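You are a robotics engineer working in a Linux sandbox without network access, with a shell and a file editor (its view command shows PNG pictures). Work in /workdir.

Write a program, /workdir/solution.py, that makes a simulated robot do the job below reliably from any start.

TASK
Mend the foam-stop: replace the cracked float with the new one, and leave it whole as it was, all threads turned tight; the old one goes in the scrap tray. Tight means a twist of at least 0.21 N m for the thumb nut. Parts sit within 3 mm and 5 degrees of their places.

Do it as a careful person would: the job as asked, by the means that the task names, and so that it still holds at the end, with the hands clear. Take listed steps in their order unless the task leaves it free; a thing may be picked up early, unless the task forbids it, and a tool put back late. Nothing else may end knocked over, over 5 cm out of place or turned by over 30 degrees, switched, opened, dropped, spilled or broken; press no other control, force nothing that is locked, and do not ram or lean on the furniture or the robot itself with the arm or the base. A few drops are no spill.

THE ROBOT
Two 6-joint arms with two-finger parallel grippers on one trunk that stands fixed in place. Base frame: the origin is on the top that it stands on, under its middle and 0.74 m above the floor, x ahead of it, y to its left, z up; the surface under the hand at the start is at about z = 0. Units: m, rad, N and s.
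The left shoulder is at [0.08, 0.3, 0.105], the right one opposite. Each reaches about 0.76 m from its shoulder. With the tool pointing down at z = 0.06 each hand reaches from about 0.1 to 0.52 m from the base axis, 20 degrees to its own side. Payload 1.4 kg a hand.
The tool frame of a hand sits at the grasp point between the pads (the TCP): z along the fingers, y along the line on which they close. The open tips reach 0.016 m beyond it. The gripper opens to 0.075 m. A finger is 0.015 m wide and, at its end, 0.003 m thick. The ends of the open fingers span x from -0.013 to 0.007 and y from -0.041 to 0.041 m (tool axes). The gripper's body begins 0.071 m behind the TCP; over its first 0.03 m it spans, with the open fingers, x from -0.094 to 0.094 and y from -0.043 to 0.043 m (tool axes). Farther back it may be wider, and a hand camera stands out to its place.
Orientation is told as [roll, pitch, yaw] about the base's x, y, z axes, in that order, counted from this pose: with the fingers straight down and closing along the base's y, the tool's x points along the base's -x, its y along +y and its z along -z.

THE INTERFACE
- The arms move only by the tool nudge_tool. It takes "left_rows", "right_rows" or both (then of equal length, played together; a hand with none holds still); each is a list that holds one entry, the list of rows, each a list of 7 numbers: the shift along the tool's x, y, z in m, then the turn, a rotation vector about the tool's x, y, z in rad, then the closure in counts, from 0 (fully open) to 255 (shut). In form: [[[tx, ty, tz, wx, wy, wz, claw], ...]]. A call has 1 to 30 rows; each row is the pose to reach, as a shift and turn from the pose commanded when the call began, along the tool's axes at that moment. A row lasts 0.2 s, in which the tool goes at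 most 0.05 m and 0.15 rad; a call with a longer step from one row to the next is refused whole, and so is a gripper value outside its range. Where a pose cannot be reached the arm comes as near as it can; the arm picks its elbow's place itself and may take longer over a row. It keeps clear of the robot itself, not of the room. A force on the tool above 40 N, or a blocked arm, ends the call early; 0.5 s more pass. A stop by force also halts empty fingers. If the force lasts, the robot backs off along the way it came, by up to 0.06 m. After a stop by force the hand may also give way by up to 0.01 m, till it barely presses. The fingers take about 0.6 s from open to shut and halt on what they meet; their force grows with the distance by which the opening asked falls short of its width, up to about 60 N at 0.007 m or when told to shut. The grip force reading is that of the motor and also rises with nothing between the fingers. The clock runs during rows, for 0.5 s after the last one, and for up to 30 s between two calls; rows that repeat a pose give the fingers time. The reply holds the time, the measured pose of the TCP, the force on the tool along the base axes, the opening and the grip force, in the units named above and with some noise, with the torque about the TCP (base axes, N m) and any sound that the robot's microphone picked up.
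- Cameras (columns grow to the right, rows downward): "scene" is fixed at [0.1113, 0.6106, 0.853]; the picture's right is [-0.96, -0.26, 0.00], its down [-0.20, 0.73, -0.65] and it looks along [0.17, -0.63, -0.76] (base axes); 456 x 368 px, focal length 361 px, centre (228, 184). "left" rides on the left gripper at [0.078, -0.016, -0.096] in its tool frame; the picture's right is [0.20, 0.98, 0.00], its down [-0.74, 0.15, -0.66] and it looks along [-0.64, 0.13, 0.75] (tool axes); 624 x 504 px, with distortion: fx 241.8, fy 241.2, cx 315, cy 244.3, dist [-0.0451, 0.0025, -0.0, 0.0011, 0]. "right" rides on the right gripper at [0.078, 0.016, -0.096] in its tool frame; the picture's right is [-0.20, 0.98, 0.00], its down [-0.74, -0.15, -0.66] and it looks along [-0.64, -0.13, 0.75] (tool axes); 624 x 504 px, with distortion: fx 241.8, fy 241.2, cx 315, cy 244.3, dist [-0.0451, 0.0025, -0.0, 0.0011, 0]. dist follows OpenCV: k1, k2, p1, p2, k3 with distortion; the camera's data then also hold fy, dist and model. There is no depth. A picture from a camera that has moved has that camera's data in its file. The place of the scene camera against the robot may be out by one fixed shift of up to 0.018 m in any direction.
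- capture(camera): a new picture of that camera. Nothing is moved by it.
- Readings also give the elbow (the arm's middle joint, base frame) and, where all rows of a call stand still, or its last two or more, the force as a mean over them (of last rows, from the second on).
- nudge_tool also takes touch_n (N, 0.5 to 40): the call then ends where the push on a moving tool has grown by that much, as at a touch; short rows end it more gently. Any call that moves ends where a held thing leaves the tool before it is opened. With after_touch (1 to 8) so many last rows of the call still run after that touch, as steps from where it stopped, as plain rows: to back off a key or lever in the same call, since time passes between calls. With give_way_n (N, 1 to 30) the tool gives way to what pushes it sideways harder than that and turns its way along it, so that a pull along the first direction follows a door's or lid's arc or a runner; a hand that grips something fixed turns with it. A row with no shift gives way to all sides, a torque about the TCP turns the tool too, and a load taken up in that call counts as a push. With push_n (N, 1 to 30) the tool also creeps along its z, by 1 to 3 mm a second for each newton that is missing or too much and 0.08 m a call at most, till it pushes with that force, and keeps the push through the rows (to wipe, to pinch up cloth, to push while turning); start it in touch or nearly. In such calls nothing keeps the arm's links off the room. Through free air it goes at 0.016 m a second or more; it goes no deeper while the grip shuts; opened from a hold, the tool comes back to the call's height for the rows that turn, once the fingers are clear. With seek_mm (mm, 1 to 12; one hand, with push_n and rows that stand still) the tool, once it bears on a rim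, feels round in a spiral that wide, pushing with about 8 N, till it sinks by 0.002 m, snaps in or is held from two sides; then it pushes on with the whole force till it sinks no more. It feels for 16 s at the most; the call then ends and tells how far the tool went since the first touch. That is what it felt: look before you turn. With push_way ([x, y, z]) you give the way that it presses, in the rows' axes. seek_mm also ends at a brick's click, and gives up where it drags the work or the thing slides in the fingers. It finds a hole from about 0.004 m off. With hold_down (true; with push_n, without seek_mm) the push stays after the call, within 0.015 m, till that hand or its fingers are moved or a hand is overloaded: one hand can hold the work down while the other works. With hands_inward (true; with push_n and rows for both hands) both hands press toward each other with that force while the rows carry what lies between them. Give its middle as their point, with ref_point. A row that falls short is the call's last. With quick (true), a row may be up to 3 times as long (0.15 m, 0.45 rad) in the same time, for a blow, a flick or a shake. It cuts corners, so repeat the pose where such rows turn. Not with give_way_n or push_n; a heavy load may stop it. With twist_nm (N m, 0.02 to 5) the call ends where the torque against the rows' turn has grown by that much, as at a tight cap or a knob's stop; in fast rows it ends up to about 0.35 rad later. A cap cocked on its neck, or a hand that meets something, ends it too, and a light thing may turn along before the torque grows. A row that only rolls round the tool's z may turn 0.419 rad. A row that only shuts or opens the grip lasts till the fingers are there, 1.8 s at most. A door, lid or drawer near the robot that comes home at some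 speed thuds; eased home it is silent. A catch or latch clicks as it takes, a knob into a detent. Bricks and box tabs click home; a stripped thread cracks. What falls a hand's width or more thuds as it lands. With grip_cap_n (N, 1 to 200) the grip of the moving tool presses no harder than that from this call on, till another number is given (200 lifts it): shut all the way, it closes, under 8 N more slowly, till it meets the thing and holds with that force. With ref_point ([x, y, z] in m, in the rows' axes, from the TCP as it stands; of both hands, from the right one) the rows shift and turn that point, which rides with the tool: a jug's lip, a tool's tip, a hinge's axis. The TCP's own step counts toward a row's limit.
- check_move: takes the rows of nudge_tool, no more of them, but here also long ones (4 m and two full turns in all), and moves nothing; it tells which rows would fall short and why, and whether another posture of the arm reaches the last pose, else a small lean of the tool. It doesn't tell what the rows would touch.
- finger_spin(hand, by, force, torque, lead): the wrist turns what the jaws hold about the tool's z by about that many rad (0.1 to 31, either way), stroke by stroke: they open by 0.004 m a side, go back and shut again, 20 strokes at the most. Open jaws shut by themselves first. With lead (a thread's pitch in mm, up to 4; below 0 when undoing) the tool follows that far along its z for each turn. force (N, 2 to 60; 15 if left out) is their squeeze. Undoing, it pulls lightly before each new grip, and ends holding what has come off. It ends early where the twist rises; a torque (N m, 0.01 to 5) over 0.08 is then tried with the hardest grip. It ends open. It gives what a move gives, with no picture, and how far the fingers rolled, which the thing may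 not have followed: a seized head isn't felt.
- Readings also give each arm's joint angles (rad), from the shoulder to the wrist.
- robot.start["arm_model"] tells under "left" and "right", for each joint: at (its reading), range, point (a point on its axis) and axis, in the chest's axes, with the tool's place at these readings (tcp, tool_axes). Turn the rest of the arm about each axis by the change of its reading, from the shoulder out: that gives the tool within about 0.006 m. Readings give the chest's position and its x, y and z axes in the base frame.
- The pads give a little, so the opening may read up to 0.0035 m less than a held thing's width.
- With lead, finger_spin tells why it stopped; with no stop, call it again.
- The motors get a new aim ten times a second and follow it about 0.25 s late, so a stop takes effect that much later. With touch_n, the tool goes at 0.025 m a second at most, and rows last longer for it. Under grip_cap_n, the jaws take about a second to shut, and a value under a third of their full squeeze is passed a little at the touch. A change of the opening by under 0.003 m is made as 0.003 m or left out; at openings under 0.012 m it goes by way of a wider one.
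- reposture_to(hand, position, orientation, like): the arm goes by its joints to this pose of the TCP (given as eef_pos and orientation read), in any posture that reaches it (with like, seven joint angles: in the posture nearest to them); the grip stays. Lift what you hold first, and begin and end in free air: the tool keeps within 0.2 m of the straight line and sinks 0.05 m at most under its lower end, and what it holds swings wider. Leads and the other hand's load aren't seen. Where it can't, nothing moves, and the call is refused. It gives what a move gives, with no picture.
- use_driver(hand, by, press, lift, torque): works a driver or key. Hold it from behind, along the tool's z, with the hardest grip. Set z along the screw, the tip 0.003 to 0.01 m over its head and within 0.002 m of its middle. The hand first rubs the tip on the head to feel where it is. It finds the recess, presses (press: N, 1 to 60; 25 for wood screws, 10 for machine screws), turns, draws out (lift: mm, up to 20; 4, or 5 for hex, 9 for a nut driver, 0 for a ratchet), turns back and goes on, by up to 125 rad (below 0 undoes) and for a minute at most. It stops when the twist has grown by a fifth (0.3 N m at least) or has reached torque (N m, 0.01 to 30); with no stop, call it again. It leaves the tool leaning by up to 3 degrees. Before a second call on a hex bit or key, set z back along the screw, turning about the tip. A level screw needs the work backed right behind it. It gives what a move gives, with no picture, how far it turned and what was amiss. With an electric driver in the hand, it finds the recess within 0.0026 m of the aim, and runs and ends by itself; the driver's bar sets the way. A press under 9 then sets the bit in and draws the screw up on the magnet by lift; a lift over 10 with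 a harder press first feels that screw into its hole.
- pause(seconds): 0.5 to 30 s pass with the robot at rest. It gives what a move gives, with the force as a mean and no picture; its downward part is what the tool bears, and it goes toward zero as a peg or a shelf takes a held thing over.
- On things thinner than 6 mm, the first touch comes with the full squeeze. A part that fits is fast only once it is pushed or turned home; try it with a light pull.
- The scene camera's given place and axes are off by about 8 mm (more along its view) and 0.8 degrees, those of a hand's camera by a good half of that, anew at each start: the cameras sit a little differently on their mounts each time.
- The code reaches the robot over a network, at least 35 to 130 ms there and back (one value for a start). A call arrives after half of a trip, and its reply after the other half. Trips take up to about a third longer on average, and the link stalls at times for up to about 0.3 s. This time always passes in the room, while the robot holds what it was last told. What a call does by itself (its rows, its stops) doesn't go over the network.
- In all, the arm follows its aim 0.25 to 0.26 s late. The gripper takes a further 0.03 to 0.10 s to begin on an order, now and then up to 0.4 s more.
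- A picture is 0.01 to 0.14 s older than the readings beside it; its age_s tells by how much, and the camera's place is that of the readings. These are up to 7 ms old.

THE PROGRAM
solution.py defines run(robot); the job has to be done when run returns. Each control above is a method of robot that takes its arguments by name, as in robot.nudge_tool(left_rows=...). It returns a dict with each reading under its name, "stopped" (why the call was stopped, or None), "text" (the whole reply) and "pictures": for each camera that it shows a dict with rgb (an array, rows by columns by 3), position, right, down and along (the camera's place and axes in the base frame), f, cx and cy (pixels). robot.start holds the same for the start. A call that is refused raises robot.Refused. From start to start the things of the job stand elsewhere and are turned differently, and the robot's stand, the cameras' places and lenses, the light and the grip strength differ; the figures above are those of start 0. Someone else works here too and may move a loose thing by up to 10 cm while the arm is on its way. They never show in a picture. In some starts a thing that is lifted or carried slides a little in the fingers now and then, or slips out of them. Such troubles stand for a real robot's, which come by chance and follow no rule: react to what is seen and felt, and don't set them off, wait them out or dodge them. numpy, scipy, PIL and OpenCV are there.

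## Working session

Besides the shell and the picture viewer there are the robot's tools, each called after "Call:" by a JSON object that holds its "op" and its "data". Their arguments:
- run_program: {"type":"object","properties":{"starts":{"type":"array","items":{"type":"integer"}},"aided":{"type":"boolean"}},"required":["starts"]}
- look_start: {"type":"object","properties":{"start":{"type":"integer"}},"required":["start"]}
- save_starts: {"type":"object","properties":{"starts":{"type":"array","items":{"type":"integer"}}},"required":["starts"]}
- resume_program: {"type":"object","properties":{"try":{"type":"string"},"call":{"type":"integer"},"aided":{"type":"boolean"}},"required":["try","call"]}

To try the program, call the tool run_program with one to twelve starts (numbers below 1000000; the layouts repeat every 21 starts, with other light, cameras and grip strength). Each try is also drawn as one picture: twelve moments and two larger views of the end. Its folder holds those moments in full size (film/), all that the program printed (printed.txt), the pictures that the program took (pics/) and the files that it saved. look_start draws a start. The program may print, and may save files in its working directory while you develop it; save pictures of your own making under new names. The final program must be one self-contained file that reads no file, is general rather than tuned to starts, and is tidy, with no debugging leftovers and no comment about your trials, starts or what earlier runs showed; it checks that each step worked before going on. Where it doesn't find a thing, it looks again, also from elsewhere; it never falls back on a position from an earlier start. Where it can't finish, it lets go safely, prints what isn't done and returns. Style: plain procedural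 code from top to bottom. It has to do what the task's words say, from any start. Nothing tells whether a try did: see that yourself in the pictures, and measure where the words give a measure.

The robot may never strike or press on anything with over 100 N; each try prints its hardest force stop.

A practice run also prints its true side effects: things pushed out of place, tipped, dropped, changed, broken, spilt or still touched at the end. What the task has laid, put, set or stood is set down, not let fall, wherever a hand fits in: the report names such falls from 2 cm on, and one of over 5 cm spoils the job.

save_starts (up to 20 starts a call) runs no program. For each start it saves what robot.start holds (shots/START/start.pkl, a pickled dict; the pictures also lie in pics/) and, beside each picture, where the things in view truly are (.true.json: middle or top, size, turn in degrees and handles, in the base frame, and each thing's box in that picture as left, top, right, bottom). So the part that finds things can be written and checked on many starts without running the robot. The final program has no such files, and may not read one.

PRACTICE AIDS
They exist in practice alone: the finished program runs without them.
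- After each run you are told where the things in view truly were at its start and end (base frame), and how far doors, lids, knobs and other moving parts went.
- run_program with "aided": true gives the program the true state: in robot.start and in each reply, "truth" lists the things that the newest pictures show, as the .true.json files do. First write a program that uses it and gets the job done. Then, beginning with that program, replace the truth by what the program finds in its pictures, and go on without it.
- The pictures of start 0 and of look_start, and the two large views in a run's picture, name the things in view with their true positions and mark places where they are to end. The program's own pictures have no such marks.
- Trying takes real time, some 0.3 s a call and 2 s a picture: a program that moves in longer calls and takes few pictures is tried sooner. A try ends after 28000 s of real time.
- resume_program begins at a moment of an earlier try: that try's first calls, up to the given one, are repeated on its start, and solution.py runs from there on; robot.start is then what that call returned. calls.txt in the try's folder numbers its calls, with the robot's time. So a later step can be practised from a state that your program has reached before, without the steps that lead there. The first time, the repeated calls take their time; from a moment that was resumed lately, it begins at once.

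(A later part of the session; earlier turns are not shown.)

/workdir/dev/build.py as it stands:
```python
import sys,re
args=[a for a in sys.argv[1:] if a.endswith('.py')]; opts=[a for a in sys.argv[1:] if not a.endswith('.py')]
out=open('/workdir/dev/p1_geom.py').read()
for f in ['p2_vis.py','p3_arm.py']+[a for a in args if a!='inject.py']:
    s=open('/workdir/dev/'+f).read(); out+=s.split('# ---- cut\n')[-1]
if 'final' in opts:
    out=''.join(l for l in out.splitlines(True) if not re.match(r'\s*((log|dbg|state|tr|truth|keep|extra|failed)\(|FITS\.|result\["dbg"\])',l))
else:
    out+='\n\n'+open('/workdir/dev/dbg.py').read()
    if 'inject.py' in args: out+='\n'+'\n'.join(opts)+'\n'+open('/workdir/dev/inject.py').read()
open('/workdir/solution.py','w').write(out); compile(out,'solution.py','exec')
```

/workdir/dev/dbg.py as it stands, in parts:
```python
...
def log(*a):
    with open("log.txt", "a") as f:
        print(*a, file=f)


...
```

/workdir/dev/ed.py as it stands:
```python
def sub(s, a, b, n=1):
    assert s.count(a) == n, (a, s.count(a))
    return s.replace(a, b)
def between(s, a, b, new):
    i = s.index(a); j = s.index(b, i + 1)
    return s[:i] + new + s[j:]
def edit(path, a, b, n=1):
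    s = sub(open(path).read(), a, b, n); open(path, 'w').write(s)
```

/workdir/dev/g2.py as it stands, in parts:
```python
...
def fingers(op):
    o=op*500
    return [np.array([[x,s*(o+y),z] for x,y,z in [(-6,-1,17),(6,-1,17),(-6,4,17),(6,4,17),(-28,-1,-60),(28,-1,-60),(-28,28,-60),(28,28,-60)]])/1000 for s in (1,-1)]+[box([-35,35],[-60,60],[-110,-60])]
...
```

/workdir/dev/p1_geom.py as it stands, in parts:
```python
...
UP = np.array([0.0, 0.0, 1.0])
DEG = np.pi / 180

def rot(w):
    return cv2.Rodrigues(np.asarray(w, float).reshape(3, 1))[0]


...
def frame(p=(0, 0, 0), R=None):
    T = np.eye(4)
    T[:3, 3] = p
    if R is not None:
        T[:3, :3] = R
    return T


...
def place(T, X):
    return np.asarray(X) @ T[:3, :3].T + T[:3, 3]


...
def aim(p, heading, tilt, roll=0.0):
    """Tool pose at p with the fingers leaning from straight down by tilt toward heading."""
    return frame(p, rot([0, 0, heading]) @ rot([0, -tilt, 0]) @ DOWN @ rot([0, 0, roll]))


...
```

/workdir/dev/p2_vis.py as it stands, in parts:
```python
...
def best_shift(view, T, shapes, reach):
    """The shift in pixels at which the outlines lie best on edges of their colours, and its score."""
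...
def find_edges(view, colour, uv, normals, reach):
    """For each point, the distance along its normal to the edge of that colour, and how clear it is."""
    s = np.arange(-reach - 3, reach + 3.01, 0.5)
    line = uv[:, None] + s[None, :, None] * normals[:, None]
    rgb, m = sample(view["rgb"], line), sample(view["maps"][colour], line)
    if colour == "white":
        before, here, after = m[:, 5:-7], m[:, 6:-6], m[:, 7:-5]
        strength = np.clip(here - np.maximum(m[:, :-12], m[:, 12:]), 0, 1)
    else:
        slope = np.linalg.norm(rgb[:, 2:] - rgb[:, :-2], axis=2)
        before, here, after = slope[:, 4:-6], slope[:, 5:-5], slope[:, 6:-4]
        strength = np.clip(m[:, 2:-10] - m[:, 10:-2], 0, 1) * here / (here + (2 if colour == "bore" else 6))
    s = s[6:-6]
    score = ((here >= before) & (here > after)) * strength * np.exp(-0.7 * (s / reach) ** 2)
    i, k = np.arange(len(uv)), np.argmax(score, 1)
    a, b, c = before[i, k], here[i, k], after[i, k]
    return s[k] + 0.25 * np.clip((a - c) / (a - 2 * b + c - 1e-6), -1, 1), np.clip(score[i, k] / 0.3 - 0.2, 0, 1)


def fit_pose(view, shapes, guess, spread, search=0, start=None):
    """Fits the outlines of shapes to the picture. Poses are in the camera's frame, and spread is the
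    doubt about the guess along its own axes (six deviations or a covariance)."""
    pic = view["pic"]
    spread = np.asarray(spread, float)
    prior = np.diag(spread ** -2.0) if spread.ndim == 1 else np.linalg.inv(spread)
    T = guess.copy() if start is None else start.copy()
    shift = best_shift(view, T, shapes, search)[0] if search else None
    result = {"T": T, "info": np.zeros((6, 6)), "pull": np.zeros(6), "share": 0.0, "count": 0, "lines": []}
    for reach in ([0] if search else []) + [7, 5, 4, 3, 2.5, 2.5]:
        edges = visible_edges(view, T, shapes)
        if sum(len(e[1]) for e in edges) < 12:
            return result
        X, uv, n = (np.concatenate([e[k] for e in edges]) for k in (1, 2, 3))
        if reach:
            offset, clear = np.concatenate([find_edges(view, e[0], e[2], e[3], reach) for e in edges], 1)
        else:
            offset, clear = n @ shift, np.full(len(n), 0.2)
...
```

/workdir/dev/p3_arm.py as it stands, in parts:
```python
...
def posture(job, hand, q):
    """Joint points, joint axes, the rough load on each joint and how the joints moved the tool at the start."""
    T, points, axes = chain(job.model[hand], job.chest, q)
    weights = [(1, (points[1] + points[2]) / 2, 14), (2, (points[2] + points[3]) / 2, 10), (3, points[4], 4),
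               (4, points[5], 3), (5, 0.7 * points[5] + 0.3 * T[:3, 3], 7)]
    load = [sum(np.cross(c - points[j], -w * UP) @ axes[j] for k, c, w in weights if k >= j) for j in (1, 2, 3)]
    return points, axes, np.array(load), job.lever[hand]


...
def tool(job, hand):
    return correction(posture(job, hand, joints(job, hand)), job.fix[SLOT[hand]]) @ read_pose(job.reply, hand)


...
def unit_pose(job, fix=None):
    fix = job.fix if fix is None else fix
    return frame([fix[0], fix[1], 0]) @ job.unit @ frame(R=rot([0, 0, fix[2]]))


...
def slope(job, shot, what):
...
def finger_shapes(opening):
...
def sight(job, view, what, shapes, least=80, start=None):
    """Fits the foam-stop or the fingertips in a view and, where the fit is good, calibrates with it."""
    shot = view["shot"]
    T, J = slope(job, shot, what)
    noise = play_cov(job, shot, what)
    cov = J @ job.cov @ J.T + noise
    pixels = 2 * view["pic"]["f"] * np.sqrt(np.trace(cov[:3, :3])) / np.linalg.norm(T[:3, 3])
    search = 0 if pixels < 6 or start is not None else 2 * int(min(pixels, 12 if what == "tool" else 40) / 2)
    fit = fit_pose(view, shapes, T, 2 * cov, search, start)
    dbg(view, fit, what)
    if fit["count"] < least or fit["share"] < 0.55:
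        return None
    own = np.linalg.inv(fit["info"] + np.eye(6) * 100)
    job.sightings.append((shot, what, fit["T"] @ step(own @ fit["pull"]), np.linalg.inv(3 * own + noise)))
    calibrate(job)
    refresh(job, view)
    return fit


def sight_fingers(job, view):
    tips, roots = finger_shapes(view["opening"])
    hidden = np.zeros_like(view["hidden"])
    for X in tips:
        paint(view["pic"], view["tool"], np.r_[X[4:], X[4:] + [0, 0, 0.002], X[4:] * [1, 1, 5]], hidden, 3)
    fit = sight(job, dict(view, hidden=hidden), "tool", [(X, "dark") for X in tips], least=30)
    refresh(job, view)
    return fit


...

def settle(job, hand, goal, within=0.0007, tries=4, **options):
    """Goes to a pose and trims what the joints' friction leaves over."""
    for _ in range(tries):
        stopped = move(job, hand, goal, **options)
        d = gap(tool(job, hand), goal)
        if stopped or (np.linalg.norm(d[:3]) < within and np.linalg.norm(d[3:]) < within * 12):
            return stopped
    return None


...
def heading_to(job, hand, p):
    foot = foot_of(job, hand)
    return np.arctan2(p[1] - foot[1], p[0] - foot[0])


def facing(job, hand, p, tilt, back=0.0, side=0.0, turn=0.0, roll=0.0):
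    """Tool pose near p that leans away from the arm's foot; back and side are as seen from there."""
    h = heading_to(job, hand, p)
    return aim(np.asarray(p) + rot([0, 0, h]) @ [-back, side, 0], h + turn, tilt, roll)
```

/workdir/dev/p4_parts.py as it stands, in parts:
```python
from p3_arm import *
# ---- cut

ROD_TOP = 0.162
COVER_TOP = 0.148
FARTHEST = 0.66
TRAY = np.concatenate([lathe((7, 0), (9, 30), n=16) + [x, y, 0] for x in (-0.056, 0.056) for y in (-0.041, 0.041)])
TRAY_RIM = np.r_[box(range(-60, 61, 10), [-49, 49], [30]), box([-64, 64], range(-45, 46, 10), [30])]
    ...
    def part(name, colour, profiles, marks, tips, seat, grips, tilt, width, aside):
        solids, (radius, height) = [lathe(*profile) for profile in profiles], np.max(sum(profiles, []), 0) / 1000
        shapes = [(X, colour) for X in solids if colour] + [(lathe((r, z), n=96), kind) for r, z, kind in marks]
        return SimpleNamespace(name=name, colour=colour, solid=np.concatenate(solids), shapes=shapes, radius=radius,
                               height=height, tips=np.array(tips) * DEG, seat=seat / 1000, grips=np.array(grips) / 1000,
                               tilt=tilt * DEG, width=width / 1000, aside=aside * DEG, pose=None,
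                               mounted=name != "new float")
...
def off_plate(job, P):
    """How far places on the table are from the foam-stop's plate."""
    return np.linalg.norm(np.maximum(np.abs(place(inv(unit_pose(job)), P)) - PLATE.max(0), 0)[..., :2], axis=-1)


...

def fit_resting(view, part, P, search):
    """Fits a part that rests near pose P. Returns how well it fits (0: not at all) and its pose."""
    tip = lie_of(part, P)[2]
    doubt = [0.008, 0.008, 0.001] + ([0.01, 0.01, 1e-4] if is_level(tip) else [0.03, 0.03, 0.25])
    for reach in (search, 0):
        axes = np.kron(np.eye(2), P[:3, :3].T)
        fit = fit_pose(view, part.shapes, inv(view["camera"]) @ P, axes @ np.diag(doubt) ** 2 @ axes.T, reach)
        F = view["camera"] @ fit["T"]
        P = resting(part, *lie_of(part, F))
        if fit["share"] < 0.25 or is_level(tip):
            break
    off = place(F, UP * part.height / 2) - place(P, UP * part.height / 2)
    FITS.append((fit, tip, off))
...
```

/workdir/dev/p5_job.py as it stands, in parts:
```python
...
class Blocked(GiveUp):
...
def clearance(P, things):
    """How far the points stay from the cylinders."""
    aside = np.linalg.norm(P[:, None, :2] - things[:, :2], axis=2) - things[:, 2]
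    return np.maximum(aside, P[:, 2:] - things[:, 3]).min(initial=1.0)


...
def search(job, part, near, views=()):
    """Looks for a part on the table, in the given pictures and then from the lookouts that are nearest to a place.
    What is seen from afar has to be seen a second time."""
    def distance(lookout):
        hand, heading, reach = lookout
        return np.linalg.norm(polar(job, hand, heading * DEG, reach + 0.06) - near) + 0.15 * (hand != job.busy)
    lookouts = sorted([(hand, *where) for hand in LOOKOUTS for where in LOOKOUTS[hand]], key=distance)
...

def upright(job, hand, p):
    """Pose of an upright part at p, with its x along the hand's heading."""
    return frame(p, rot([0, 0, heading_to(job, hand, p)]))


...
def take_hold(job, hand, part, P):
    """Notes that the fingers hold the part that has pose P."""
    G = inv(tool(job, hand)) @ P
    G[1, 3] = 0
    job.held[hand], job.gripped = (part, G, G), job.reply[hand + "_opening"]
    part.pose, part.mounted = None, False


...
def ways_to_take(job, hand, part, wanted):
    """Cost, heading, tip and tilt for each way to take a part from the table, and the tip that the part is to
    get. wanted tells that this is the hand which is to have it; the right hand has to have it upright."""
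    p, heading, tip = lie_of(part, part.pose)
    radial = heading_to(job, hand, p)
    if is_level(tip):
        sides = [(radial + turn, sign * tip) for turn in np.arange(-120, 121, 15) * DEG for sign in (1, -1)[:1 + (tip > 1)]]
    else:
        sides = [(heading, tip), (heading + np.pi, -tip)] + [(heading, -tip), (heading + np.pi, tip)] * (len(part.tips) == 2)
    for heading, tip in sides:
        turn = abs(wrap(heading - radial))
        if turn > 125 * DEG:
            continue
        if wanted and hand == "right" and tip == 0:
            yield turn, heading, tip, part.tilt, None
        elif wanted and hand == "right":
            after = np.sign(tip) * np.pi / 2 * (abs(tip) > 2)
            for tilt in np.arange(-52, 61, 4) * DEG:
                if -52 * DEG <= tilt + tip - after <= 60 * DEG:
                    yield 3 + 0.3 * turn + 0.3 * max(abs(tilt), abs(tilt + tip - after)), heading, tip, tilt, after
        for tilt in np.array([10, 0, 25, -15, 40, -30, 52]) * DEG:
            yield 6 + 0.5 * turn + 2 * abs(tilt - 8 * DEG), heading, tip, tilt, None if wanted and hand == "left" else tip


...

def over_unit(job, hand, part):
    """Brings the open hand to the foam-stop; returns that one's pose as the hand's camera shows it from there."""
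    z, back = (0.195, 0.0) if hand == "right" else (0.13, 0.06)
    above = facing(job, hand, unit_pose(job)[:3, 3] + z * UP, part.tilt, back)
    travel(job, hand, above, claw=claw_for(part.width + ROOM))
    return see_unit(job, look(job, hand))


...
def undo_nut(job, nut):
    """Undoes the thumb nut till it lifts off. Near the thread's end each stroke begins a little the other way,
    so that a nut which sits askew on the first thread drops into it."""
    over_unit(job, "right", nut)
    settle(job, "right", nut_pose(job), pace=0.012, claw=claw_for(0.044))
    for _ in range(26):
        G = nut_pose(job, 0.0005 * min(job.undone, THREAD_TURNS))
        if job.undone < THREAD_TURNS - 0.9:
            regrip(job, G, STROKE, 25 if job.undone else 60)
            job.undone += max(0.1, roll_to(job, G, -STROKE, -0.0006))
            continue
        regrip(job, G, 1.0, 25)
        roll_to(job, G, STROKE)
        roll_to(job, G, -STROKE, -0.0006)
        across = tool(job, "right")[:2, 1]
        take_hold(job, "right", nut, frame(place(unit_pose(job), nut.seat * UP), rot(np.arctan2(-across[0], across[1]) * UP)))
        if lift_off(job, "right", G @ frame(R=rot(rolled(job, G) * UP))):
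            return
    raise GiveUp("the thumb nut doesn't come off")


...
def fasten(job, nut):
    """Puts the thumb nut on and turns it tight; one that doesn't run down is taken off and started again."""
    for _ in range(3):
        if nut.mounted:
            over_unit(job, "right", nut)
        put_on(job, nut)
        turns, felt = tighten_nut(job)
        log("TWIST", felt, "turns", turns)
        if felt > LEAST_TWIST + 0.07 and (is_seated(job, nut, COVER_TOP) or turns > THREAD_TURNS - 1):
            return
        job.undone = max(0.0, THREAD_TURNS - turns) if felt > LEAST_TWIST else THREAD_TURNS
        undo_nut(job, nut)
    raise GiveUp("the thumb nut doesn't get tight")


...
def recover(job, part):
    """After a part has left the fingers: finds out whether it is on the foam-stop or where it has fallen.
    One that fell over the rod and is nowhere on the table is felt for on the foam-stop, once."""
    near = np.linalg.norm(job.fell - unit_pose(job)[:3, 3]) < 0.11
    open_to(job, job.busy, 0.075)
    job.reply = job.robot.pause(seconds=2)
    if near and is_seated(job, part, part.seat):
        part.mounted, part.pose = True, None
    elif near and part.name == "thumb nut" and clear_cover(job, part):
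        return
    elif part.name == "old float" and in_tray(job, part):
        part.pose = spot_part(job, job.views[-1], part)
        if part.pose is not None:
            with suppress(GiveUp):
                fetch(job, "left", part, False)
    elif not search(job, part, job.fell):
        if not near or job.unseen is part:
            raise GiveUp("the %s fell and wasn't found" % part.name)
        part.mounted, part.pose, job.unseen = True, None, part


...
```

```bash
cd /workdir/dev; cat > lint.py <<'E'
import ast,sys,builtins
src=open('/workdir/solution.py').read(); tree=ast.parse(src)
loads={n.id for n in ast.walk(tree) if isinstance(n,ast.Name) and isinstance(n.ctx,ast.Load)}
top=set()
for n in tree.body:
    if isinstance(n,(ast.FunctionDef,ast.ClassDef)): names=[n.name]
    elif isinstance(n,ast.Assign): names=[t.id for t in n.targets if isinstance(t,ast.Name)]
    elif isinstance(n,(ast.Import,ast.ImportFrom)): names=[a.asname or a.name for a in n.names]
    else: names=[]
    for x in names:
        if x in top: print('twice',x)
        top.add(x)
        if x not in loads and x!='run': print('unused top',x)
for f in [n for n in tree.body if isinstance(n,ast.FunctionDef)]:
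    st={n.id for n in ast.walk(f) if isinstance(n,ast.Name) and isinstance(n.ctx,ast.Store)}
    args={a.arg for g in ast.walk(f) if isinstance(g,ast.arguments) for a in g.args+g.kwonlyargs+[x for x in (g.vararg,g.kwarg) if x]}
    inner={g.name for g in ast.walk(f) if isinstance(g,(ast.FunctionDef,ast.ExceptHandler)) and g is not f and g.name}
    ld={n.id for n in ast.walk(f) if isinstance(n,ast.Name) and isinstance(n.ctx,ast.Load)}
    for x in (st|args)-ld-{'_'}: print('unused',f.name,x)
    for x in ld-st-args-top-inner-set(dir(builtins)): print('undefined',f.name,x)
    sh=(st|args)&top
    if sh: print('shadows',f.name,sh)
    # default args never passed
calls=[n for n in ast.walk(tree) if isinstance(n,ast.Call) and isinstance(n.func,ast.Name)]
for f in [n for n in tree.body if isinstance(n,ast.FunctionDef)]:
    a=f.args.args; nd=len(f.args.defaults)
    for k,arg in enumerate(a):
        if k>=len(a)-nd:
            cs=[c for c in calls if c.func.id==f.name]
            if not any(len(c.args)>k or any(isinstance(x,ast.Starred) for x in c.args) or any(kw.arg in(arg.arg,None) for kw in c.keywords) for c in cs): print('default never given',f.name,arg.arg)
for i,l in enumerate(src.splitlines(),1):
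    if len(l)>120: print(i,len(l),l.strip())
E
python3 lint.py; grep -o 'maps"\]\["[a-z]*"' ../solution.py | sort | uniq -c; grep -n 'job\.[a-z]*' -o ../solution.py | cut -d: -f2 | sort | uniq -c
```

```text
shadows find_edges {'slope'}
shadows fit_pose {'search'}
shadows sight {'search'}
unused sight_fingers roots
shadows settle {'within'}
shadows fit_resting {'search'}
shadows search {'lookout'}
default never given facing side
default never given facing turn
1311 124 sides = [(radial + turn, sign * tip) for turn in np.arange(-120, 121, 15) * DEG for sign in (1, -1)[:1 + (tip > 1)]]
1313 125 sides = [(heading, tip), (heading + np.pi, -tip)] + [(heading, -tip), (heading + np.pi, tip)] * (len(part.tips) == 2)
1326 122 yield 6 + 0.5 * turn + 2 * abs(tilt - 8 * DEG), heading, tip, tilt, None if wanted and hand == "left" else tip
1414 121 if np.linalg.norm(p - taken, axis=1).min() < 0.1 or min(clearance(p[None], job.walls), off_plate(job, p)) < 0.06:
1576 126 take_hold(job, "right", nut, frame(place(unit_pose(job), nut.seat * UP), rot(np.arctan2(-across[0], across[1]) * UP)))
      1 maps"]["light"
      2 maps"]["ochre"
      1 maps"]["red"
      2 maps"]["tan"
      1 maps"]["white"
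      1 maps"]["wood"
     13 job.busy
      4 job.chest
      3 job.claw
      2 job.cov
      2 job.doubt
      3 job.failed
      4 job.fell
     12 job.fix
      2 job.gripped
     24 job.held
      2 job.lever
      4 job.model
      8 job.parts
     15 job.reply
      7 job.robot
      3 job.sightings
     18 job.tray
      5 job.undone
      2 job.unit
      2 job.unseen
      6 job.views
      3 job.votes
      4 job.walls
```

```bash
cd /workdir/dev; python3 - <<'E'
from ed import *
import re
s=open('p2_vis.py').read()
s=sub(s,'slope = np.linalg.norm(rgb[:, 2:] - rgb[:, :-2], axis=2)','change = np.linalg.norm(rgb[:, 2:] - rgb[:, :-2], axis=2)')
s=sub(s,'slope[:, 4:-6], slope[:, 5:-5], slope[:, 6:-4]','change[:, 4:-6], change[:, 5:-5], change[:, 6:-4]')
s=sub(s,'def fit_pose(view, shapes, guess, spread, search=0, start=None):','def fit_pose(view, shapes, guess, spread, seek=0, start=None):')
s=sub(s,'''    """Fits the outlines of shapes to the picture. Poses are in the camera's frame, and spread is the
    doubt about the guess along its own axes (six deviations or a covariance)."""''','''    """Fits the outlines of shapes to the picture. Poses are in the camera's frame, spread is the doubt about the
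    guess along its own axes (six deviations or a covariance) and seek how many pixels it may be off."""''')
s=sub(s,'shift = best_shift(view, T, shapes, search)[0] if search else None','shift = best_shift(view, T, shapes, seek)[0] if seek else None')
s=sub(s,'([0] if search else [])','([0] if seek else [])')
s=sub(s,'# ---- cut\n\n\n','# ---- cut\n\n\n# Fitting outlines to pictures\n\n')
open('p2_vis.py','w').write(s)

s=open('p3_arm.py').read()
s=sub(s,'    search = 0 if pixels','    seek = 0 if pixels')
s=sub(s,'2 * cov, search, start)','2 * cov, seek, start)')
s=sub(s,'    tips, roots = finger_shapes(view["opening"])\n    hidden = np.zeros_like(view["hidden"])\n','    tips, hidden = finger_shapes(view["opening"])[0], np.zeros_like(view["hidden"])\n')
s=sub(s,'within=0.0007','tolerance=0.0007')
s=sub(s,'< within and np.linalg.norm(d[3:]) < within * 12','< tolerance and np.linalg.norm(d[3:]) < tolerance * 12')
s=between(s,'def facing(job','    return aim(np.asarray(p)','''def facing(job, hand, p, tilt, back=0.0, roll=0.0):
    """Tool pose that leans away from the arm's foot and stays back from p toward that foot."""
    h = heading_to(job, hand, p)
''')
s=sub(s,'[-back, side, 0], h + turn, tilt, roll)','[-back, 0, 0], h, tilt, roll)')
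s=sub(s,'the rough load on each joint and how the joints moved the tool at the start."""','the rough load on each joint and the joints\' levers in the first posture."""')
s=sub(s,'# ---- cut\n\n','# ---- cut\n\n\n# Calibrating and moving the arms\n\n')
open('p3_arm.py','w').write(s)

s=open('p4_parts.py').read()
s=sub(s,'def fit_resting(view, part, P, search):','def fit_resting(view, part, P, seek):')
s=sub(s,'for reach in (search, 0):','for reach in (seek, 0):')
s=sub(s,'# ---- cut\n\n','# ---- cut\n\n\n# Finding the parts\n\n')
open('p4_parts.py','w').write(s)

s=open('p5_job.py').read()
s=s.replace('within=','tolerance=')
s=sub(s,'''    def distance(lookout):
        hand, heading, reach = lookout
''','''    def distance(where):
        hand, heading, reach = where
''')
s=sub(s,'''        sides = [(radial + turn, sign * tip) for turn in np.arange(-120, 121, 15) * DEG for sign in (1, -1)[:1 + (tip > 1)]]
    else:
        sides = [(heading, tip), (heading + np.pi, -tip)] + [(heading, -tip), (heading + np.pi, tip)] * (len(part.tips) == 2)
''','''        sides = product(radial + np.arange(-120, 121, 15) * DEG, (tip, -tip) if tip else (tip,))
    elif len(part.tips) == 2:
        sides = product((heading, heading + np.pi), (tip, -tip))
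    else:
        sides = [(heading, tip), (heading + np.pi, -tip)]
''')
s=sub(s,'''        for tilt in np.array([10, 0, 25, -15, 40, -30, 52]) * DEG:
            yield 6 + 0.5 * turn + 2 * abs(tilt - 8 * DEG), heading, tip, tilt, None if wanted and hand == "left" else tip
''','''        after = None if wanted and hand == "left" else tip
        for tilt in np.array([10, 0, 25, -15, 40, -30, 52]) * DEG:
            yield 6 + 0.5 * turn + 2 * abs(tilt - 8 * DEG), heading, tip, tilt, after
''')
s=sub(s,'''        if np.linalg.norm(p - taken, axis=1).min() < 0.1 or min(clearance(p[None], job.walls), off_plate(job, p)) < 0.06:
''','''        crowded = np.linalg.norm(p - taken, axis=1).min() < 0.1
        if crowded or off_plate(job, p) < 0.06 or clearance(p[None], job.walls) < 0.05:
''')
s=sub(s,'''        across = tool(job, "right")[:2, 1]
        take_hold(job, "right", nut, frame(place(unit_pose(job), nut.seat * UP), rot(np.arctan2(-across[0], across[1]) * UP)))
''','''        x, y = tool(job, "right")[:2, 1]
        take_hold(job, "right", nut, frame(place(unit_pose(job), nut.seat * UP), rot(np.arctan2(-x, y) * UP)))
''')
s=sub(s,'# ---- cut\n\n','# ---- cut\n\n\n# Getting about the table\n\n')
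s=sub(s,'def upright(job, hand, p):','# Taking parts up and setting them down\n\ndef upright(job, hand, p):')
s=sub(s,'def over_unit(job, hand, part):','# The steps of the job\n\ndef over_unit(job, hand, part):')
s=sub(s,'''    One that fell over the rod and is nowhere on the table is felt for on the foam-stop, once."""''','''    One that fell over the rod and is nowhere on the table is felt for on the foam-stop, once. An old float that
    fell into the tray is taken again, to be set down there."""''')
open('p5_job.py','w').write(s)

s=open('p1_geom.py').read()
s='''"""Mends the foam-stop: takes off the thumb nut, the cover and the chamber, sets the cracked float into the scrap
tray, puts the new float on, fits the chamber and the cover again and turns the thumb nut tight.

Known shapes are fitted to the hand cameras' pictures; that finds the things and calibrates the arms.
Poses are 4 x 4 matrices in the base frame. A heading is an angle about the upright, from straight ahead.
"""
'''+s
s=sub(s,'def rot(w):','# Geometry\n\ndef rot(w):')
open('p1_geom.py','w').write(s)
s=open('inject.py').read().replace('within=','tolerance='); open('inject.py','w').write(s)
E
grep -n "facing(job" p5_job.py | cut -c1-160; python3 build.py p4_parts.py p5_job.py final; python3 lint.py
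cd ../runs; python3 - <<'E'
import glob,re
for d in sorted(glob.glob('0[23]*_start*')):
    try: L=open(d+'/log.txt').read().splitlines()
    except: continue
    ps=[]
    for l in L:
        if 'shut on new float' in l: break
        m=re.search(r'TRUE new float (\[.*?\])',l)
        if m: ps.append(eval(m[1]))
    if ps and max(abs(a-b) for a,b in zip(ps[0],ps[-1]))>0.005: print(d,ps[0],ps[-1])
E
```

```text
186:    travel(job, hand, facing(job, hand, polar(job, hand, -0.6 if hand == "right" else 0.0, 0.24, 0.2), 18 * DEG))
216:    return facing(job, hand, polar(job, hand, heading * DEG, reach, 0.21), 16 * DEG)
243:        go(job, hand, facing(job, hand, unit_pose(job)[:3, 3] + z * UP, tilt * DEG, back, roll=roll * DEG))
537:    above = facing(job, hand, unit_pose(job)[:3, 3] + z * UP, part.tilt, back)
569:        travel(job, job.busy, facing(job, job.busy, unit_pose(job)[:3, 3] + 0.195 * UP, tilt * DEG, back))
622:        G = facing(job, "right", p, tilt) @ frame(-PAD * UP)
829:        go(job, hand, facing(job, hand, p + 0.2 * UP, 14 * DEG), pace=0.02)
```

```bash
cd /workdir; head -30 solution.py; grep -nE "^# " solution.py; grep -niE "trial|start[s ]|earlier|debug|practice|run [0-9]" solution.py | grep -E '#|"""' ; python3 - <<'E'
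s=open('/workdir/solution.py').read()
import re
print([m.start() for m in re.finditer(r'\n\n\n\n',s)])
print(s[-1500:])
E
mkdir -p dev/old/v040; cp dev/p*.py dev/old/v040/; cp solution.py dev/old/v040/final.py
```

```text
"""Mends the foam-stop: takes off the thumb nut, the cover and the chamber, sets the cracked float into the scrap
tray, puts the new float on, fits the chamber and the cover again and turns the thumb nut tight.

Known shapes are fitted to the hand cameras' pictures; that finds the things and calibrates the arms.
Poses are 4 x 4 matrices in the base frame. A heading is an angle about the upright, from straight ahead.
"""
from contextlib import suppress
from itertools import permutations, product
from types import SimpleNamespace

import cv2
import numpy as np

JOINTS = [0, 1, 3, 4, 5, 6]
DOWN = np.diag([-1.0, 1.0, -1.0])
UP = np.array([0.0, 0.0, 1.0])
DEG = np.pi / 180


# Geometry

def rot(w):
    return cv2.Rodrigues(np.asarray(w, float).reshape(3, 1))[0]


def rotvec(R):
    v = np.array([R[2, 1] - R[1, 2], R[0, 2] - R[2, 0], R[1, 0] - R[0, 1]]) / 2
    s, c = np.linalg.norm(v), (np.trace(R) - 1) / 2
    if s < 1e-6:
        return v if c > 0 else cv2.Rodrigues(np.ascontiguousarray(R))[0].ravel()
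20:# Geometry
120:# Fitting outlines to pictures
338:# Calibrating and moving the arms
340:# Shapes of the foam-stop, with the origin on its axis at the table top.
349:# What is unknown of an arm: joint zeros, camera shift and turn, sag of three joints, place of its foot.
637:# Finding the parts
646:# The top faces that are plain, unlike the undersides: from and to which radius, and how much their light may vary.
962:# Getting about the table
975:# Views that calibrate an arm on the foam-stop: height, tilt, distance back and roll of the hand.
980:# Places from which a hand looks over the table: heading and reach.
984:# Points all over the gripper's body, its camera and the wrist, in the tool's frame.
1254:# Taking parts up and setting them down
1476:# The steps of the job
[]
used):
        if job.held[hand]:
            put_down(job, hand, held_tip(job, hand), BETWEEN_HANDS if hand == "left" else polar(job, hand, -0.5, 0.25))
    with suppress(Lost, job.robot.Refused):
        if job.held[hand]:
            feel(job, hand, raised(tool(job, hand), 0.01))
    job.held[hand] = None
    try:
        open_to(job, hand, 0.075)
        park(job, job.busy)
    except (GiveUp, job.robot.Refused):
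        print("The %s hand couldn't be taken away." % job.busy)


def run(robot):
    job = new_job(robot)
    nut, cover, chamber, old, new = job.parts
    steps = [(remove, nut), (remove, cover), (remove, chamber), (scrap, old),
             (refit, new), (refit, chamber), (refit, cover), (fasten, nut)]
    try:
        get_ready(job)
        for _ in range(len(steps) + 20):
            do, part = steps[0]
            try:
                do(job, part)
                steps.pop(0)
            except Lost as lost:
                if do is not recover:
                    steps.insert(0, (recover, lost.args[0]))
            except Blocked as why:
                print("Trying again: %s." % why)
            if not steps:
                break
    except (GiveUp, robot.Refused) as why:
        print("Stopped: %s." % why)
    withdraw(job)
    if steps:
        print("Not done: %s." % ", ".join("%s the %s" % (do.__name__, part.name) for do, part in steps))
    else:
        print("The new float is in, the thumb nut is tight and the old float is in the scrap tray.")
```

```bash
cd /workdir/dev; python3 - <<'E'
from ed import *
edit('p5_job.py','''        log("TWIST", felt, "turns", turns)
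''','''        log("TWIST", felt, "turns", turns)
        print("The thumb nut took %.1f turns and a twist of %.2f N m." % (turns, felt))
''')
edit('p5_job.py','''            except Lost as lost:
                if do is not recover:
''','''            except Lost as lost:
                print("The %s has left the fingers." % lost.args[0].name)
                if do is not recover:
''')
E
python3 build.py p4_parts.py p5_job.py final; python3 lint.py; cp p*.py old/v040/; cp ../solution.py old/v040/final.py
```

```text
(no output)
```

Call:
{"op": "run_program", "data": {"starts": [38,39], "aided": true}}

```text
start 38: the program ran to its end; ended at 486 s after 301 calls; force stops 0; side effects: none; picture: runs/040_start38/film.png
truly, at the start (base frame, m): new float middle [0.15, -0.16, 0.02], turned 55.0 degrees; clear chamber middle [0.245, -0.152, 0.087], turned -90.0 degrees; chamber cover middle [0.245, -0.152, 0.136], turned -90.0 degrees; thumb nut middle [0.245, -0.152, 0.158], turned -90.0 degrees; cracked float middle [0.245, -0.152, 0.07], turned -90.0 degrees; scrap tray top [0.394, 0.315, 0.004], turned -52.0 degrees; scrap tray middle [0.394, 0.315, 0.015], turned -52.0 degrees; leaflet middle [0.448, -0.109, 0.133], turned -89.0 degrees; cup of pale blue paint middle [0.105, 0.128, 0.045], turned -78.0 degrees
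truly, at the end (base frame, m): new float middle [0.245, -0.152, 0.07], turned 66.0 degrees; clear chamber middle [0.245, -0.152, 0.087], turned -82.0 degrees; chamber cover middle [0.245, -0.151, 0.136], turned -71.0 degrees; thumb nut middle [0.245, -0.152, 0.158], turned -79.0 degrees; cracked float middle [0.394, 0.319, 0.024], turned -18.0 degrees; scrap tray top [0.394, 0.315, 0.004], turned -52.0 degrees; scrap tray middle [0.394, 0.315, 0.015], turned -52.0 degrees; cup of pale blue paint middle [0.105, 0.128, 0.045], turned -78.0 degrees; leaflet middle [0.448, -0.109, 0.133], turned -89.0 degrees
The thumb nut took 6.1 turns and a twist of 0.38 N m.
The new float is in, the thumb nut is tight and the old float is in the scrap tray.

start 39: the program ran to its end; ended at 610 s after 402 calls; force stops 0; side effects: none; picture: runs/040_start39/film.png
truly, at the start (base frame, m): new float middle [0.283, -0.309, 0.02], turned 85.0 degrees; clear chamber middle [0.245, -0.152, 0.087], turned -90.0 degrees; chamber cover middle [0.245, -0.152, 0.136], turned -90.0 degrees; thumb nut middle [0.245, -0.152, 0.158], turned -90.0 degrees; cracked float middle [0.245, -0.152, 0.07], turned -90.0 degrees; scrap tray top [0.326, 0.231, 0.004], turned -70.0 degrees; scrap tray middle [0.326, 0.231, 0.015], turned -70.0 degrees; leaflet middle [0.542, -0.001, 0.133], turned -92.0 degrees; cup of pale blue paint middle [0.105, 0.128, 0.045], turned -78.0 degrees
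truly, at the end (base frame, m): new float middle [0.245, -0.153, 0.07], turned 126.0 degrees; clear chamber middle [0.244, -0.152, 0.087], turned -111.0 degrees; chamber cover middle [0.245, -0.152, 0.136], turned 45.0 degrees; thumb nut middle [0.245, -0.152, 0.158], turned -73.0 degrees; cracked float middle [0.328, 0.233, 0.024], turned -36.0 degrees; scrap tray top [0.326, 0.231, 0.004], turned -70.0 degrees; scrap tray middle [0.326, 0.231, 0.015], turned -70.0 degrees; cup of pale blue paint middle [0.105, 0.128, 0.045], turned -78.0 degrees; leaflet middle [0.542, -0.001, 0.133], turned -92.0 degrees
The chamber has left the fingers.
The chamber has left the fingers.
The cover has left the fingers.
The thumb nut has left the fingers.
The thumb nut took 5.8 turns and a twist of 0.39 N m.
The new float is in, the thumb nut is tight and the old float is in the scrap tray.
```

Call:
{"op": "run_program", "data": {"starts": [20,1000,1001,1002,1003,1004,1005,1006,1007,1008]}}

```text
start 20: the program ran to its end; ended at 490 s after 301 calls; force stops 0; side effects: none; picture: runs/041_start20/film.png
truly, at the start (base frame, m): new float middle [0.354, -0.321, 0.02], turned -164.0 degrees; clear chamber middle [0.295, -0.152, 0.087], turned -90.0 degrees; chamber cover middle [0.295, -0.152, 0.136], turned -90.0 degrees; thumb nut middle [0.295, -0.152, 0.158], turned -90.0 degrees; cracked float middle [0.295, -0.152, 0.07], turned -90.0 degrees; scrap tray top [0.459, 0.33, 0.004], turned -79.0 degrees; scrap tray middle [0.459, 0.33, 0.015], turned -79.0 degrees; leaflet middle [0.54, -0.049, 0.133], turned -90.0 degrees; cup of pale blue paint middle [0.155, 0.128, 0.045], turned -78.0 degrees
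truly, at the end (base frame, m): new float middle [0.295, -0.152, 0.07], turned -128.0 degrees; clear chamber middle [0.295, -0.153, 0.087], turned -92.0 degrees; chamber cover middle [0.295, -0.152, 0.136], turned -91.0 degrees; thumb nut middle [0.295, -0.152, 0.158], turned -73.0 degrees; cracked float middle [0.462, 0.332, 0.024], turned -27.0 degrees; scrap tray top [0.459, 0.33, 0.004], turned -79.0 degrees; scrap tray middle [0.459, 0.33, 0.015], turned -79.0 degrees; cup of pale blue paint middle [0.155, 0.128, 0.045], turned -78.0 degrees; leaflet middle [0.54, -0.049, 0.133], turned -90.0 degrees
The thumb nut took 6.1 turns and a twist of 0.31 N m.
The new float is in, the thumb nut is tight and the old float is in the scrap tray.

start 1000: the program ran to its end; ended at 475 s after 295 calls; force stops 0; side effects: none; picture: runs/041_start1000/film.png
truly, at the start (base frame, m): new float middle [0.19, -0.186, 0.02], turned 128.0 degrees; clear chamber middle [0.295, -0.152, 0.087], turned -90.0 degrees; chamber cover middle [0.295, -0.152, 0.136], turned -90.0 degrees; thumb nut middle [0.295, -0.152, 0.158], turned -90.0 degrees; cracked float middle [0.295, -0.152, 0.07], turned -90.0 degrees; scrap tray top [0.353, 0.297, 0.004], turned -88.0 degrees; scrap tray middle [0.353, 0.297, 0.015], turned -88.0 degrees; leaflet middle [0.486, -0.24, 0.133], turned -101.0 degrees; cup of pale blue paint middle [0.155, 0.128, 0.045], turned -78.0 degrees
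truly, at the end (base frame, m): new float middle [0.295, -0.153, 0.07], turned 149.0 degrees; clear chamber middle [0.295, -0.152, 0.087], turned -95.0 degrees; chamber cover middle [0.295, -0.152, 0.136], turned -103.0 degrees; thumb nut middle [0.295, -0.152, 0.158], turned -81.0 degrees; cracked float middle [0.357, 0.296, 0.024], turned -27.0 degrees; scrap tray top [0.353, 0.297, 0.004], turned -88.0 degrees; scrap tray middle [0.353, 0.297, 0.015], turned -88.0 degrees; leaflet middle [0.486, -0.24, 0.133], turned -101.0 degrees
The thumb nut took 6.0 turns and a twist of 0.43 N m.
The new float is in, the thumb nut is tight and the old float is in the scrap tray.

start 1001: the program ran to its end; ended at 537 s after 332 calls; force stops 0; side effects: none; picture: runs/041_start1001/film.png
truly, at the start (base frame, m): new float middle [0.35, -0.215, 0.02], turned -96.0 degrees; clear chamber middle [0.295, -0.102, 0.087], turned -90.0 degrees; chamber cover middle [0.295, -0.102, 0.136], turned -90.0 degrees; thumb nut middle [0.295, -0.102, 0.158], turned -90.0 degrees; cracked float middle [0.295, -0.102, 0.07], turned -90.0 degrees; scrap tray top [0.36, 0.342, 0.004], turned -60.0 degrees; scrap tray middle [0.36, 0.342, 0.015], turned -60.0 degrees; cup of pale blue paint middle [0.155, 0.178, 0.045], turned -78.0 degrees; leaflet middle [0.612, -0.028, 0.133], turned -90.0 degrees
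truly, at the end (base frame, m): new float middle [0.294, -0.102, 0.07], turned -28.0 degrees; clear chamber middle [0.296, -0.102, 0.087], turned -119.0 degrees; chamber cover middle [0.295, -0.102, 0.136], turned 116.0 degrees; thumb nut middle [0.295, -0.102, 0.158], turned -142.0 degrees; cracked float middle [0.366, 0.344, 0.024], turned -71.0 degrees; scrap tray top [0.36, 0.342, 0.004], turned -60.0 degrees; scrap tray middle [0.36, 0.342, 0.015], turned -60.0 degrees; cup of pale blue paint middle [0.155, 0.178, 0.045], turned -78.0 degrees
The chamber has left the fingers.
The old float has left the fingers.
The thumb nut took 6.2 turns and a twist of 0.37 N m.
The new float is in, the thumb nut is tight and the old float is in the scrap tray.

start 1002: the program ran to its end; ended at 483 s after 300 calls; force stops 0; side effects: none; picture: runs/041_start1002/film.png
truly, at the start (base frame, m): new float middle [0.331, -0.439, 0.02], turned 148.0 degrees; clear chamber middle [0.295, -0.152, 0.087], turned -90.0 degrees; chamber cover middle [0.295, -0.152, 0.136], turned -90.0 degrees; thumb nut middle [0.295, -0.152, 0.158], turned -90.0 degrees; cracked float middle [0.295, -0.152, 0.07], turned -90.0 degrees; scrap tray top [0.461, 0.326, 0.004], turned -86.0 degrees; scrap tray middle [0.461, 0.326, 0.015], turned -86.0 degrees; leaflet middle [0.544, -0.193, 0.133], turned -77.0 degrees; cup of pale blue paint middle [0.155, 0.128, 0.045], turned -78.0 degrees
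truly, at the end (base frame, m): new float middle [0.294, -0.152, 0.07], turned -157.0 degrees; clear chamber middle [0.295, -0.152, 0.087], turned -72.0 degrees; chamber cover middle [0.295, -0.152, 0.136], turned -113.0 degrees; thumb nut middle [0.295, -0.152, 0.158], turned -84.0 degrees; cracked float middle [0.463, 0.327, 0.024], turned -22.0 degrees; scrap tray top [0.461, 0.326, 0.004], turned -86.0 degrees; scrap tray middle [0.461, 0.326, 0.015], turned -86.0 degrees; cup of pale blue paint middle [0.155, 0.128, 0.045], turned -78.0 degrees; leaflet middle [0.544, -0.193, 0.133], turned -77.0 degrees
The thumb nut took 6.1 turns and a twist of 0.38 N m.
The new float is in, the thumb nut is tight and the old float is in the scrap tray.

start 1003: the program ran to its end; ended at 527 s after 374 calls; force stops 0; side effects: none; picture: runs/041_start1003/film.png
truly, at the start (base frame, m): new float middle [0.189, -0.253, 0.02], turned -115.0 degrees; clear chamber middle [0.245, -0.152, 0.087], turned -90.0 degrees; chamber cover middle [0.245, -0.152, 0.136], turned -90.0 degrees; thumb nut middle [0.245, -0.152, 0.158], turned -90.0 degrees; cracked float middle [0.245, -0.152, 0.07], turned -90.0 degrees; scrap tray top [0.423, 0.302, 0.004], turned -96.0 degrees; scrap tray middle [0.423, 0.302, 0.015], turned -96.0 degrees; leaflet middle [0.426, -0.248, 0.133], turned -93.0 degrees; cup of pale blue paint middle [0.105, 0.128, 0.045], turned -78.0 degrees
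truly, at the end (base frame, m): new float middle [0.244, -0.153, 0.07], turned -67.0 degrees; clear chamber middle [0.244, -0.152, 0.087], turned -68.0 degrees; chamber cover middle [0.245, -0.153, 0.136], turned 131.0 degrees; thumb nut middle [0.245, -0.152, 0.158], turned -80.0 degrees; cracked float middle [0.428, 0.303, 0.024], turned -21.0 degrees; scrap tray top [0.423, 0.302, 0.004], turned -96.0 degrees; scrap tray middle [0.423, 0.302, 0.015], turned -96.0 degrees; leaflet middle [0.459, -0.261, 0.133], turned -85.0 degrees; cup of pale blue paint middle [0.105, 0.128, 0.045], turned -78.0 degrees
The thumb nut took 5.8 turns and a twist of 0.43 N m.
The new float is in, the thumb nut is tight and the old float is in the scrap tray.

start 1004: the program ran to its end; ended at 505 s after 318 calls; force stops 0; side effects: none; picture: runs/041_start1004/film.png
truly, at the start (base frame, m): new float middle [0.15, -0.16, 0.02], turned 55.0 degrees; clear chamber middle [0.245, -0.152, 0.087], turned -90.0 degrees; chamber cover middle [0.245, -0.152, 0.136], turned -90.0 degrees; thumb nut middle [0.245, -0.152, 0.158], turned -90.0 degrees; cracked float middle [0.245, -0.152, 0.07], turned -90.0 degrees; scrap tray top [0.394, 0.315, 0.004], turned -52.0 degrees; scrap tray middle [0.394, 0.315, 0.015], turned -52.0 degrees; leaflet middle [0.448, -0.109, 0.133], turned -89.0 degrees; cup of pale blue paint middle [0.105, 0.128, 0.045], turned -78.0 degrees
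truly, at the end (base frame, m): new float middle [0.246, -0.152, 0.07], turned 59.0 degrees; clear chamber middle [0.245, -0.152, 0.087], turned -78.0 degrees; chamber cover middle [0.245, -0.153, 0.136], turned -56.0 degrees; thumb nut middle [0.245, -0.152, 0.158], turned -72.0 degrees; cracked float middle [0.408, 0.318, 0.024], turned -13.0 degrees; scrap tray top [0.407, 0.316, 0.004], turned -52.0 degrees; scrap tray middle [0.407, 0.316, 0.015], turned -52.0 degrees; cup of pale blue paint middle [0.105, 0.128, 0.045], turned -78.0 degrees; leaflet middle [0.448, -0.109, 0.133], turned -89.0 degrees
The thumb nut took 5.9 turns and a twist of 0.44 N m.
The new float is in, the thumb nut is tight and the old float is in the scrap tray.

start 1005: the program ran to its end; ended at 475 s after 298 calls; force stops 0; side effects: none; picture: runs/041_start1005/film.png
truly, at the start (base frame, m): new float middle [0.283, -0.309, 0.02], turned 85.0 degrees; clear chamber middle [0.245, -0.152, 0.087], turned -90.0 degrees; chamber cover middle [0.245, -0.152, 0.136], turned -90.0 degrees; thumb nut middle [0.245, -0.152, 0.158], turned -90.0 degrees; cracked float middle [0.245, -0.152, 0.07], turned -90.0 degrees; scrap tray top [0.326, 0.231, 0.004], turned -70.0 degrees; scrap tray middle [0.326, 0.231, 0.015], turned -70.0 degrees; leaflet middle [0.542, -0.001, 0.133], turned -92.0 degrees; cup of pale blue paint middle [0.105, 0.128, 0.045], turned -78.0 degrees
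truly, at the end (base frame, m): new float middle [0.245, -0.153, 0.07], turned 126.0 degrees; clear chamber middle [0.245, -0.152, 0.087], turned -60.0 degrees; chamber cover middle [0.245, -0.153, 0.136], turned 41.0 degrees; thumb nut middle [0.245, -0.152, 0.158], turned -89.0 degrees; cracked float middle [0.327, 0.234, 0.024], turned -36.0 degrees; scrap tray top [0.326, 0.231, 0.004], turned -70.0 degrees; scrap tray middle [0.326, 0.231, 0.015], turned -70.0 degrees; cup of pale blue paint middle [0.105, 0.128, 0.045], turned -78.0 degrees; leaflet middle [0.542, -0.001, 0.133], turned -92.0 degrees
The thumb nut took 6.4 turns and a twist of 0.37 N m.
The new float is in, the thumb nut is tight and the old float is in the scrap tray.

start 1006: the program ran to its end; ended at 441 s after 263 calls; force stops 0; side effects: fob float on the floor; picture: runs/041_start1006/film.png
truly, at the start (base frame, m): new float middle [0.379, -0.423, 0.02], turned 113.0 degrees; clear chamber middle [0.295, -0.152, 0.087], turned -90.0 degrees; chamber cover middle [0.295, -0.152, 0.136], turned -90.0 degrees; thumb nut middle [0.295, -0.152, 0.158], turned -90.0 degrees; cracked float middle [0.295, -0.152, 0.07], turned -90.0 degrees; scrap tray top [0.489, 0.312, 0.004], turned -51.0 degrees; scrap tray middle [0.489, 0.312, 0.015], turned -51.0 degrees; cup of pale blue paint middle [0.155, 0.128, 0.045], turned -78.0 degrees; leaflet middle [0.539, -0.023, 0.133], turned -79.0 degrees
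truly, at the end (base frame, m): clear chamber middle [0.296, -0.286, 0.045], turned -120.0 degrees; chamber cover middle [0.269, -0.417, 0.012], turned -153.0 degrees; thumb nut middle [0.192, -0.495, 0.01], turned -117.0 degrees; cracked float middle [0.49, 0.313, 0.024], turned -25.0 degrees; scrap tray top [0.489, 0.312, 0.004], turned -51.0 degrees; scrap tray middle [0.489, 0.312, 0.015], turned -51.0 degrees; leaflet middle [0.539, -0.023, 0.133], turned -79.0 degrees
The new float has left the fingers.
The new float has left the fingers.
Stopped: the new float doesn't come off.
Not done: refit the new float, refit the chamber, refit the cover, fasten the thumb nut.

start 1007: the program ran to its end; ended at 489 s after 299 calls; force stops 0; side effects: none; picture: runs/041_start1007/film.png
truly, at the start (base frame, m): new float middle [0.354, -0.321, 0.02], turned -164.0 degrees; clear chamber middle [0.295, -0.152, 0.087], turned -90.0 degrees; chamber cover middle [0.295, -0.152, 0.136], turned -90.0 degrees; thumb nut middle [0.295, -0.152, 0.158], turned -90.0 degrees; cracked float middle [0.295, -0.152, 0.07], turned -90.0 degrees; scrap tray top [0.459, 0.33, 0.004], turned -79.0 degrees; scrap tray middle [0.459, 0.33, 0.015], turned -79.0 degrees; leaflet middle [0.54, -0.049, 0.133], turned -90.0 degrees; cup of pale blue paint middle [0.155, 0.128, 0.045], turned -78.0 degrees
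truly, at the end (base frame, m): new float middle [0.295, -0.153, 0.07], turned -128.0 degrees; clear chamber middle [0.295, -0.152, 0.087], turned -90.0 degrees; chamber cover middle [0.295, -0.152, 0.136], turned -85.0 degrees; thumb nut middle [0.295, -0.152, 0.158], turned -76.0 degrees; cracked float middle [0.458, 0.331, 0.024], turned -23.0 degrees; scrap tray top [0.459, 0.33, 0.004], turned -79.0 degrees; scrap tray middle [0.459, 0.33, 0.015], turned -79.0 degrees; cup of pale blue paint middle [0.155, 0.128, 0.045], turned -78.0 degrees; leaflet middle [0.54, -0.049, 0.133], turned -90.0 degrees
The thumb nut took 6.1 turns and a twist of 0.43 N m.
The new float is in, the thumb nut is tight and the old float is in the scrap tray.

start 1008: the program ran to its end; ended at 477 s after 292 calls; force stops 0; side effects: none; picture: runs/041_start1008/film.png
truly, at the start (base frame, m): new float middle [0.405, -0.279, 0.02], turned 111.0 degrees; clear chamber middle [0.295, -0.152, 0.087], turned -90.0 degrees; chamber cover middle [0.295, -0.152, 0.136], turned -90.0 degrees; thumb nut middle [0.295, -0.152, 0.158], turned -90.0 degrees; cracked float middle [0.295, -0.152, 0.07], turned -90.0 degrees; scrap tray top [0.457, 0.327, 0.004], turned -115.0 degrees; scrap tray middle [0.457, 0.327, 0.015], turned -115.0 degrees; cup of pale blue paint middle [0.155, 0.128, 0.045], turned -78.0 degrees; leaflet middle [0.575, -0.016, 0.133], turned -103.0 degrees
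truly, at the end (base frame, m): new float middle [0.294, -0.152, 0.07], turned 155.0 degrees; clear chamber middle [0.296, -0.152, 0.087], turned -91.0 degrees; chamber cover middle [0.295, -0.152, 0.136], turned -90.0 degrees; thumb nut middle [0.295, -0.152, 0.158], turned -67.0 degrees; cracked float middle [0.458, 0.329, 0.024], turned -23.0 degrees; scrap tray top [0.457, 0.327, 0.004], turned -115.0 degrees; scrap tray middle [0.457, 0.327, 0.015], turned -115.0 degrees; cup of pale blue paint middle [0.155, 0.128, 0.045], turned -78.0 degrees; leaflet middle [0.575, -0.016, 0.133], turned -103.0 degrees
The thumb nut took 6.1 turns and a twist of 0.37 N m.
The new float is in, the thumb nut is tight and the old float is in the scrap tray.
```

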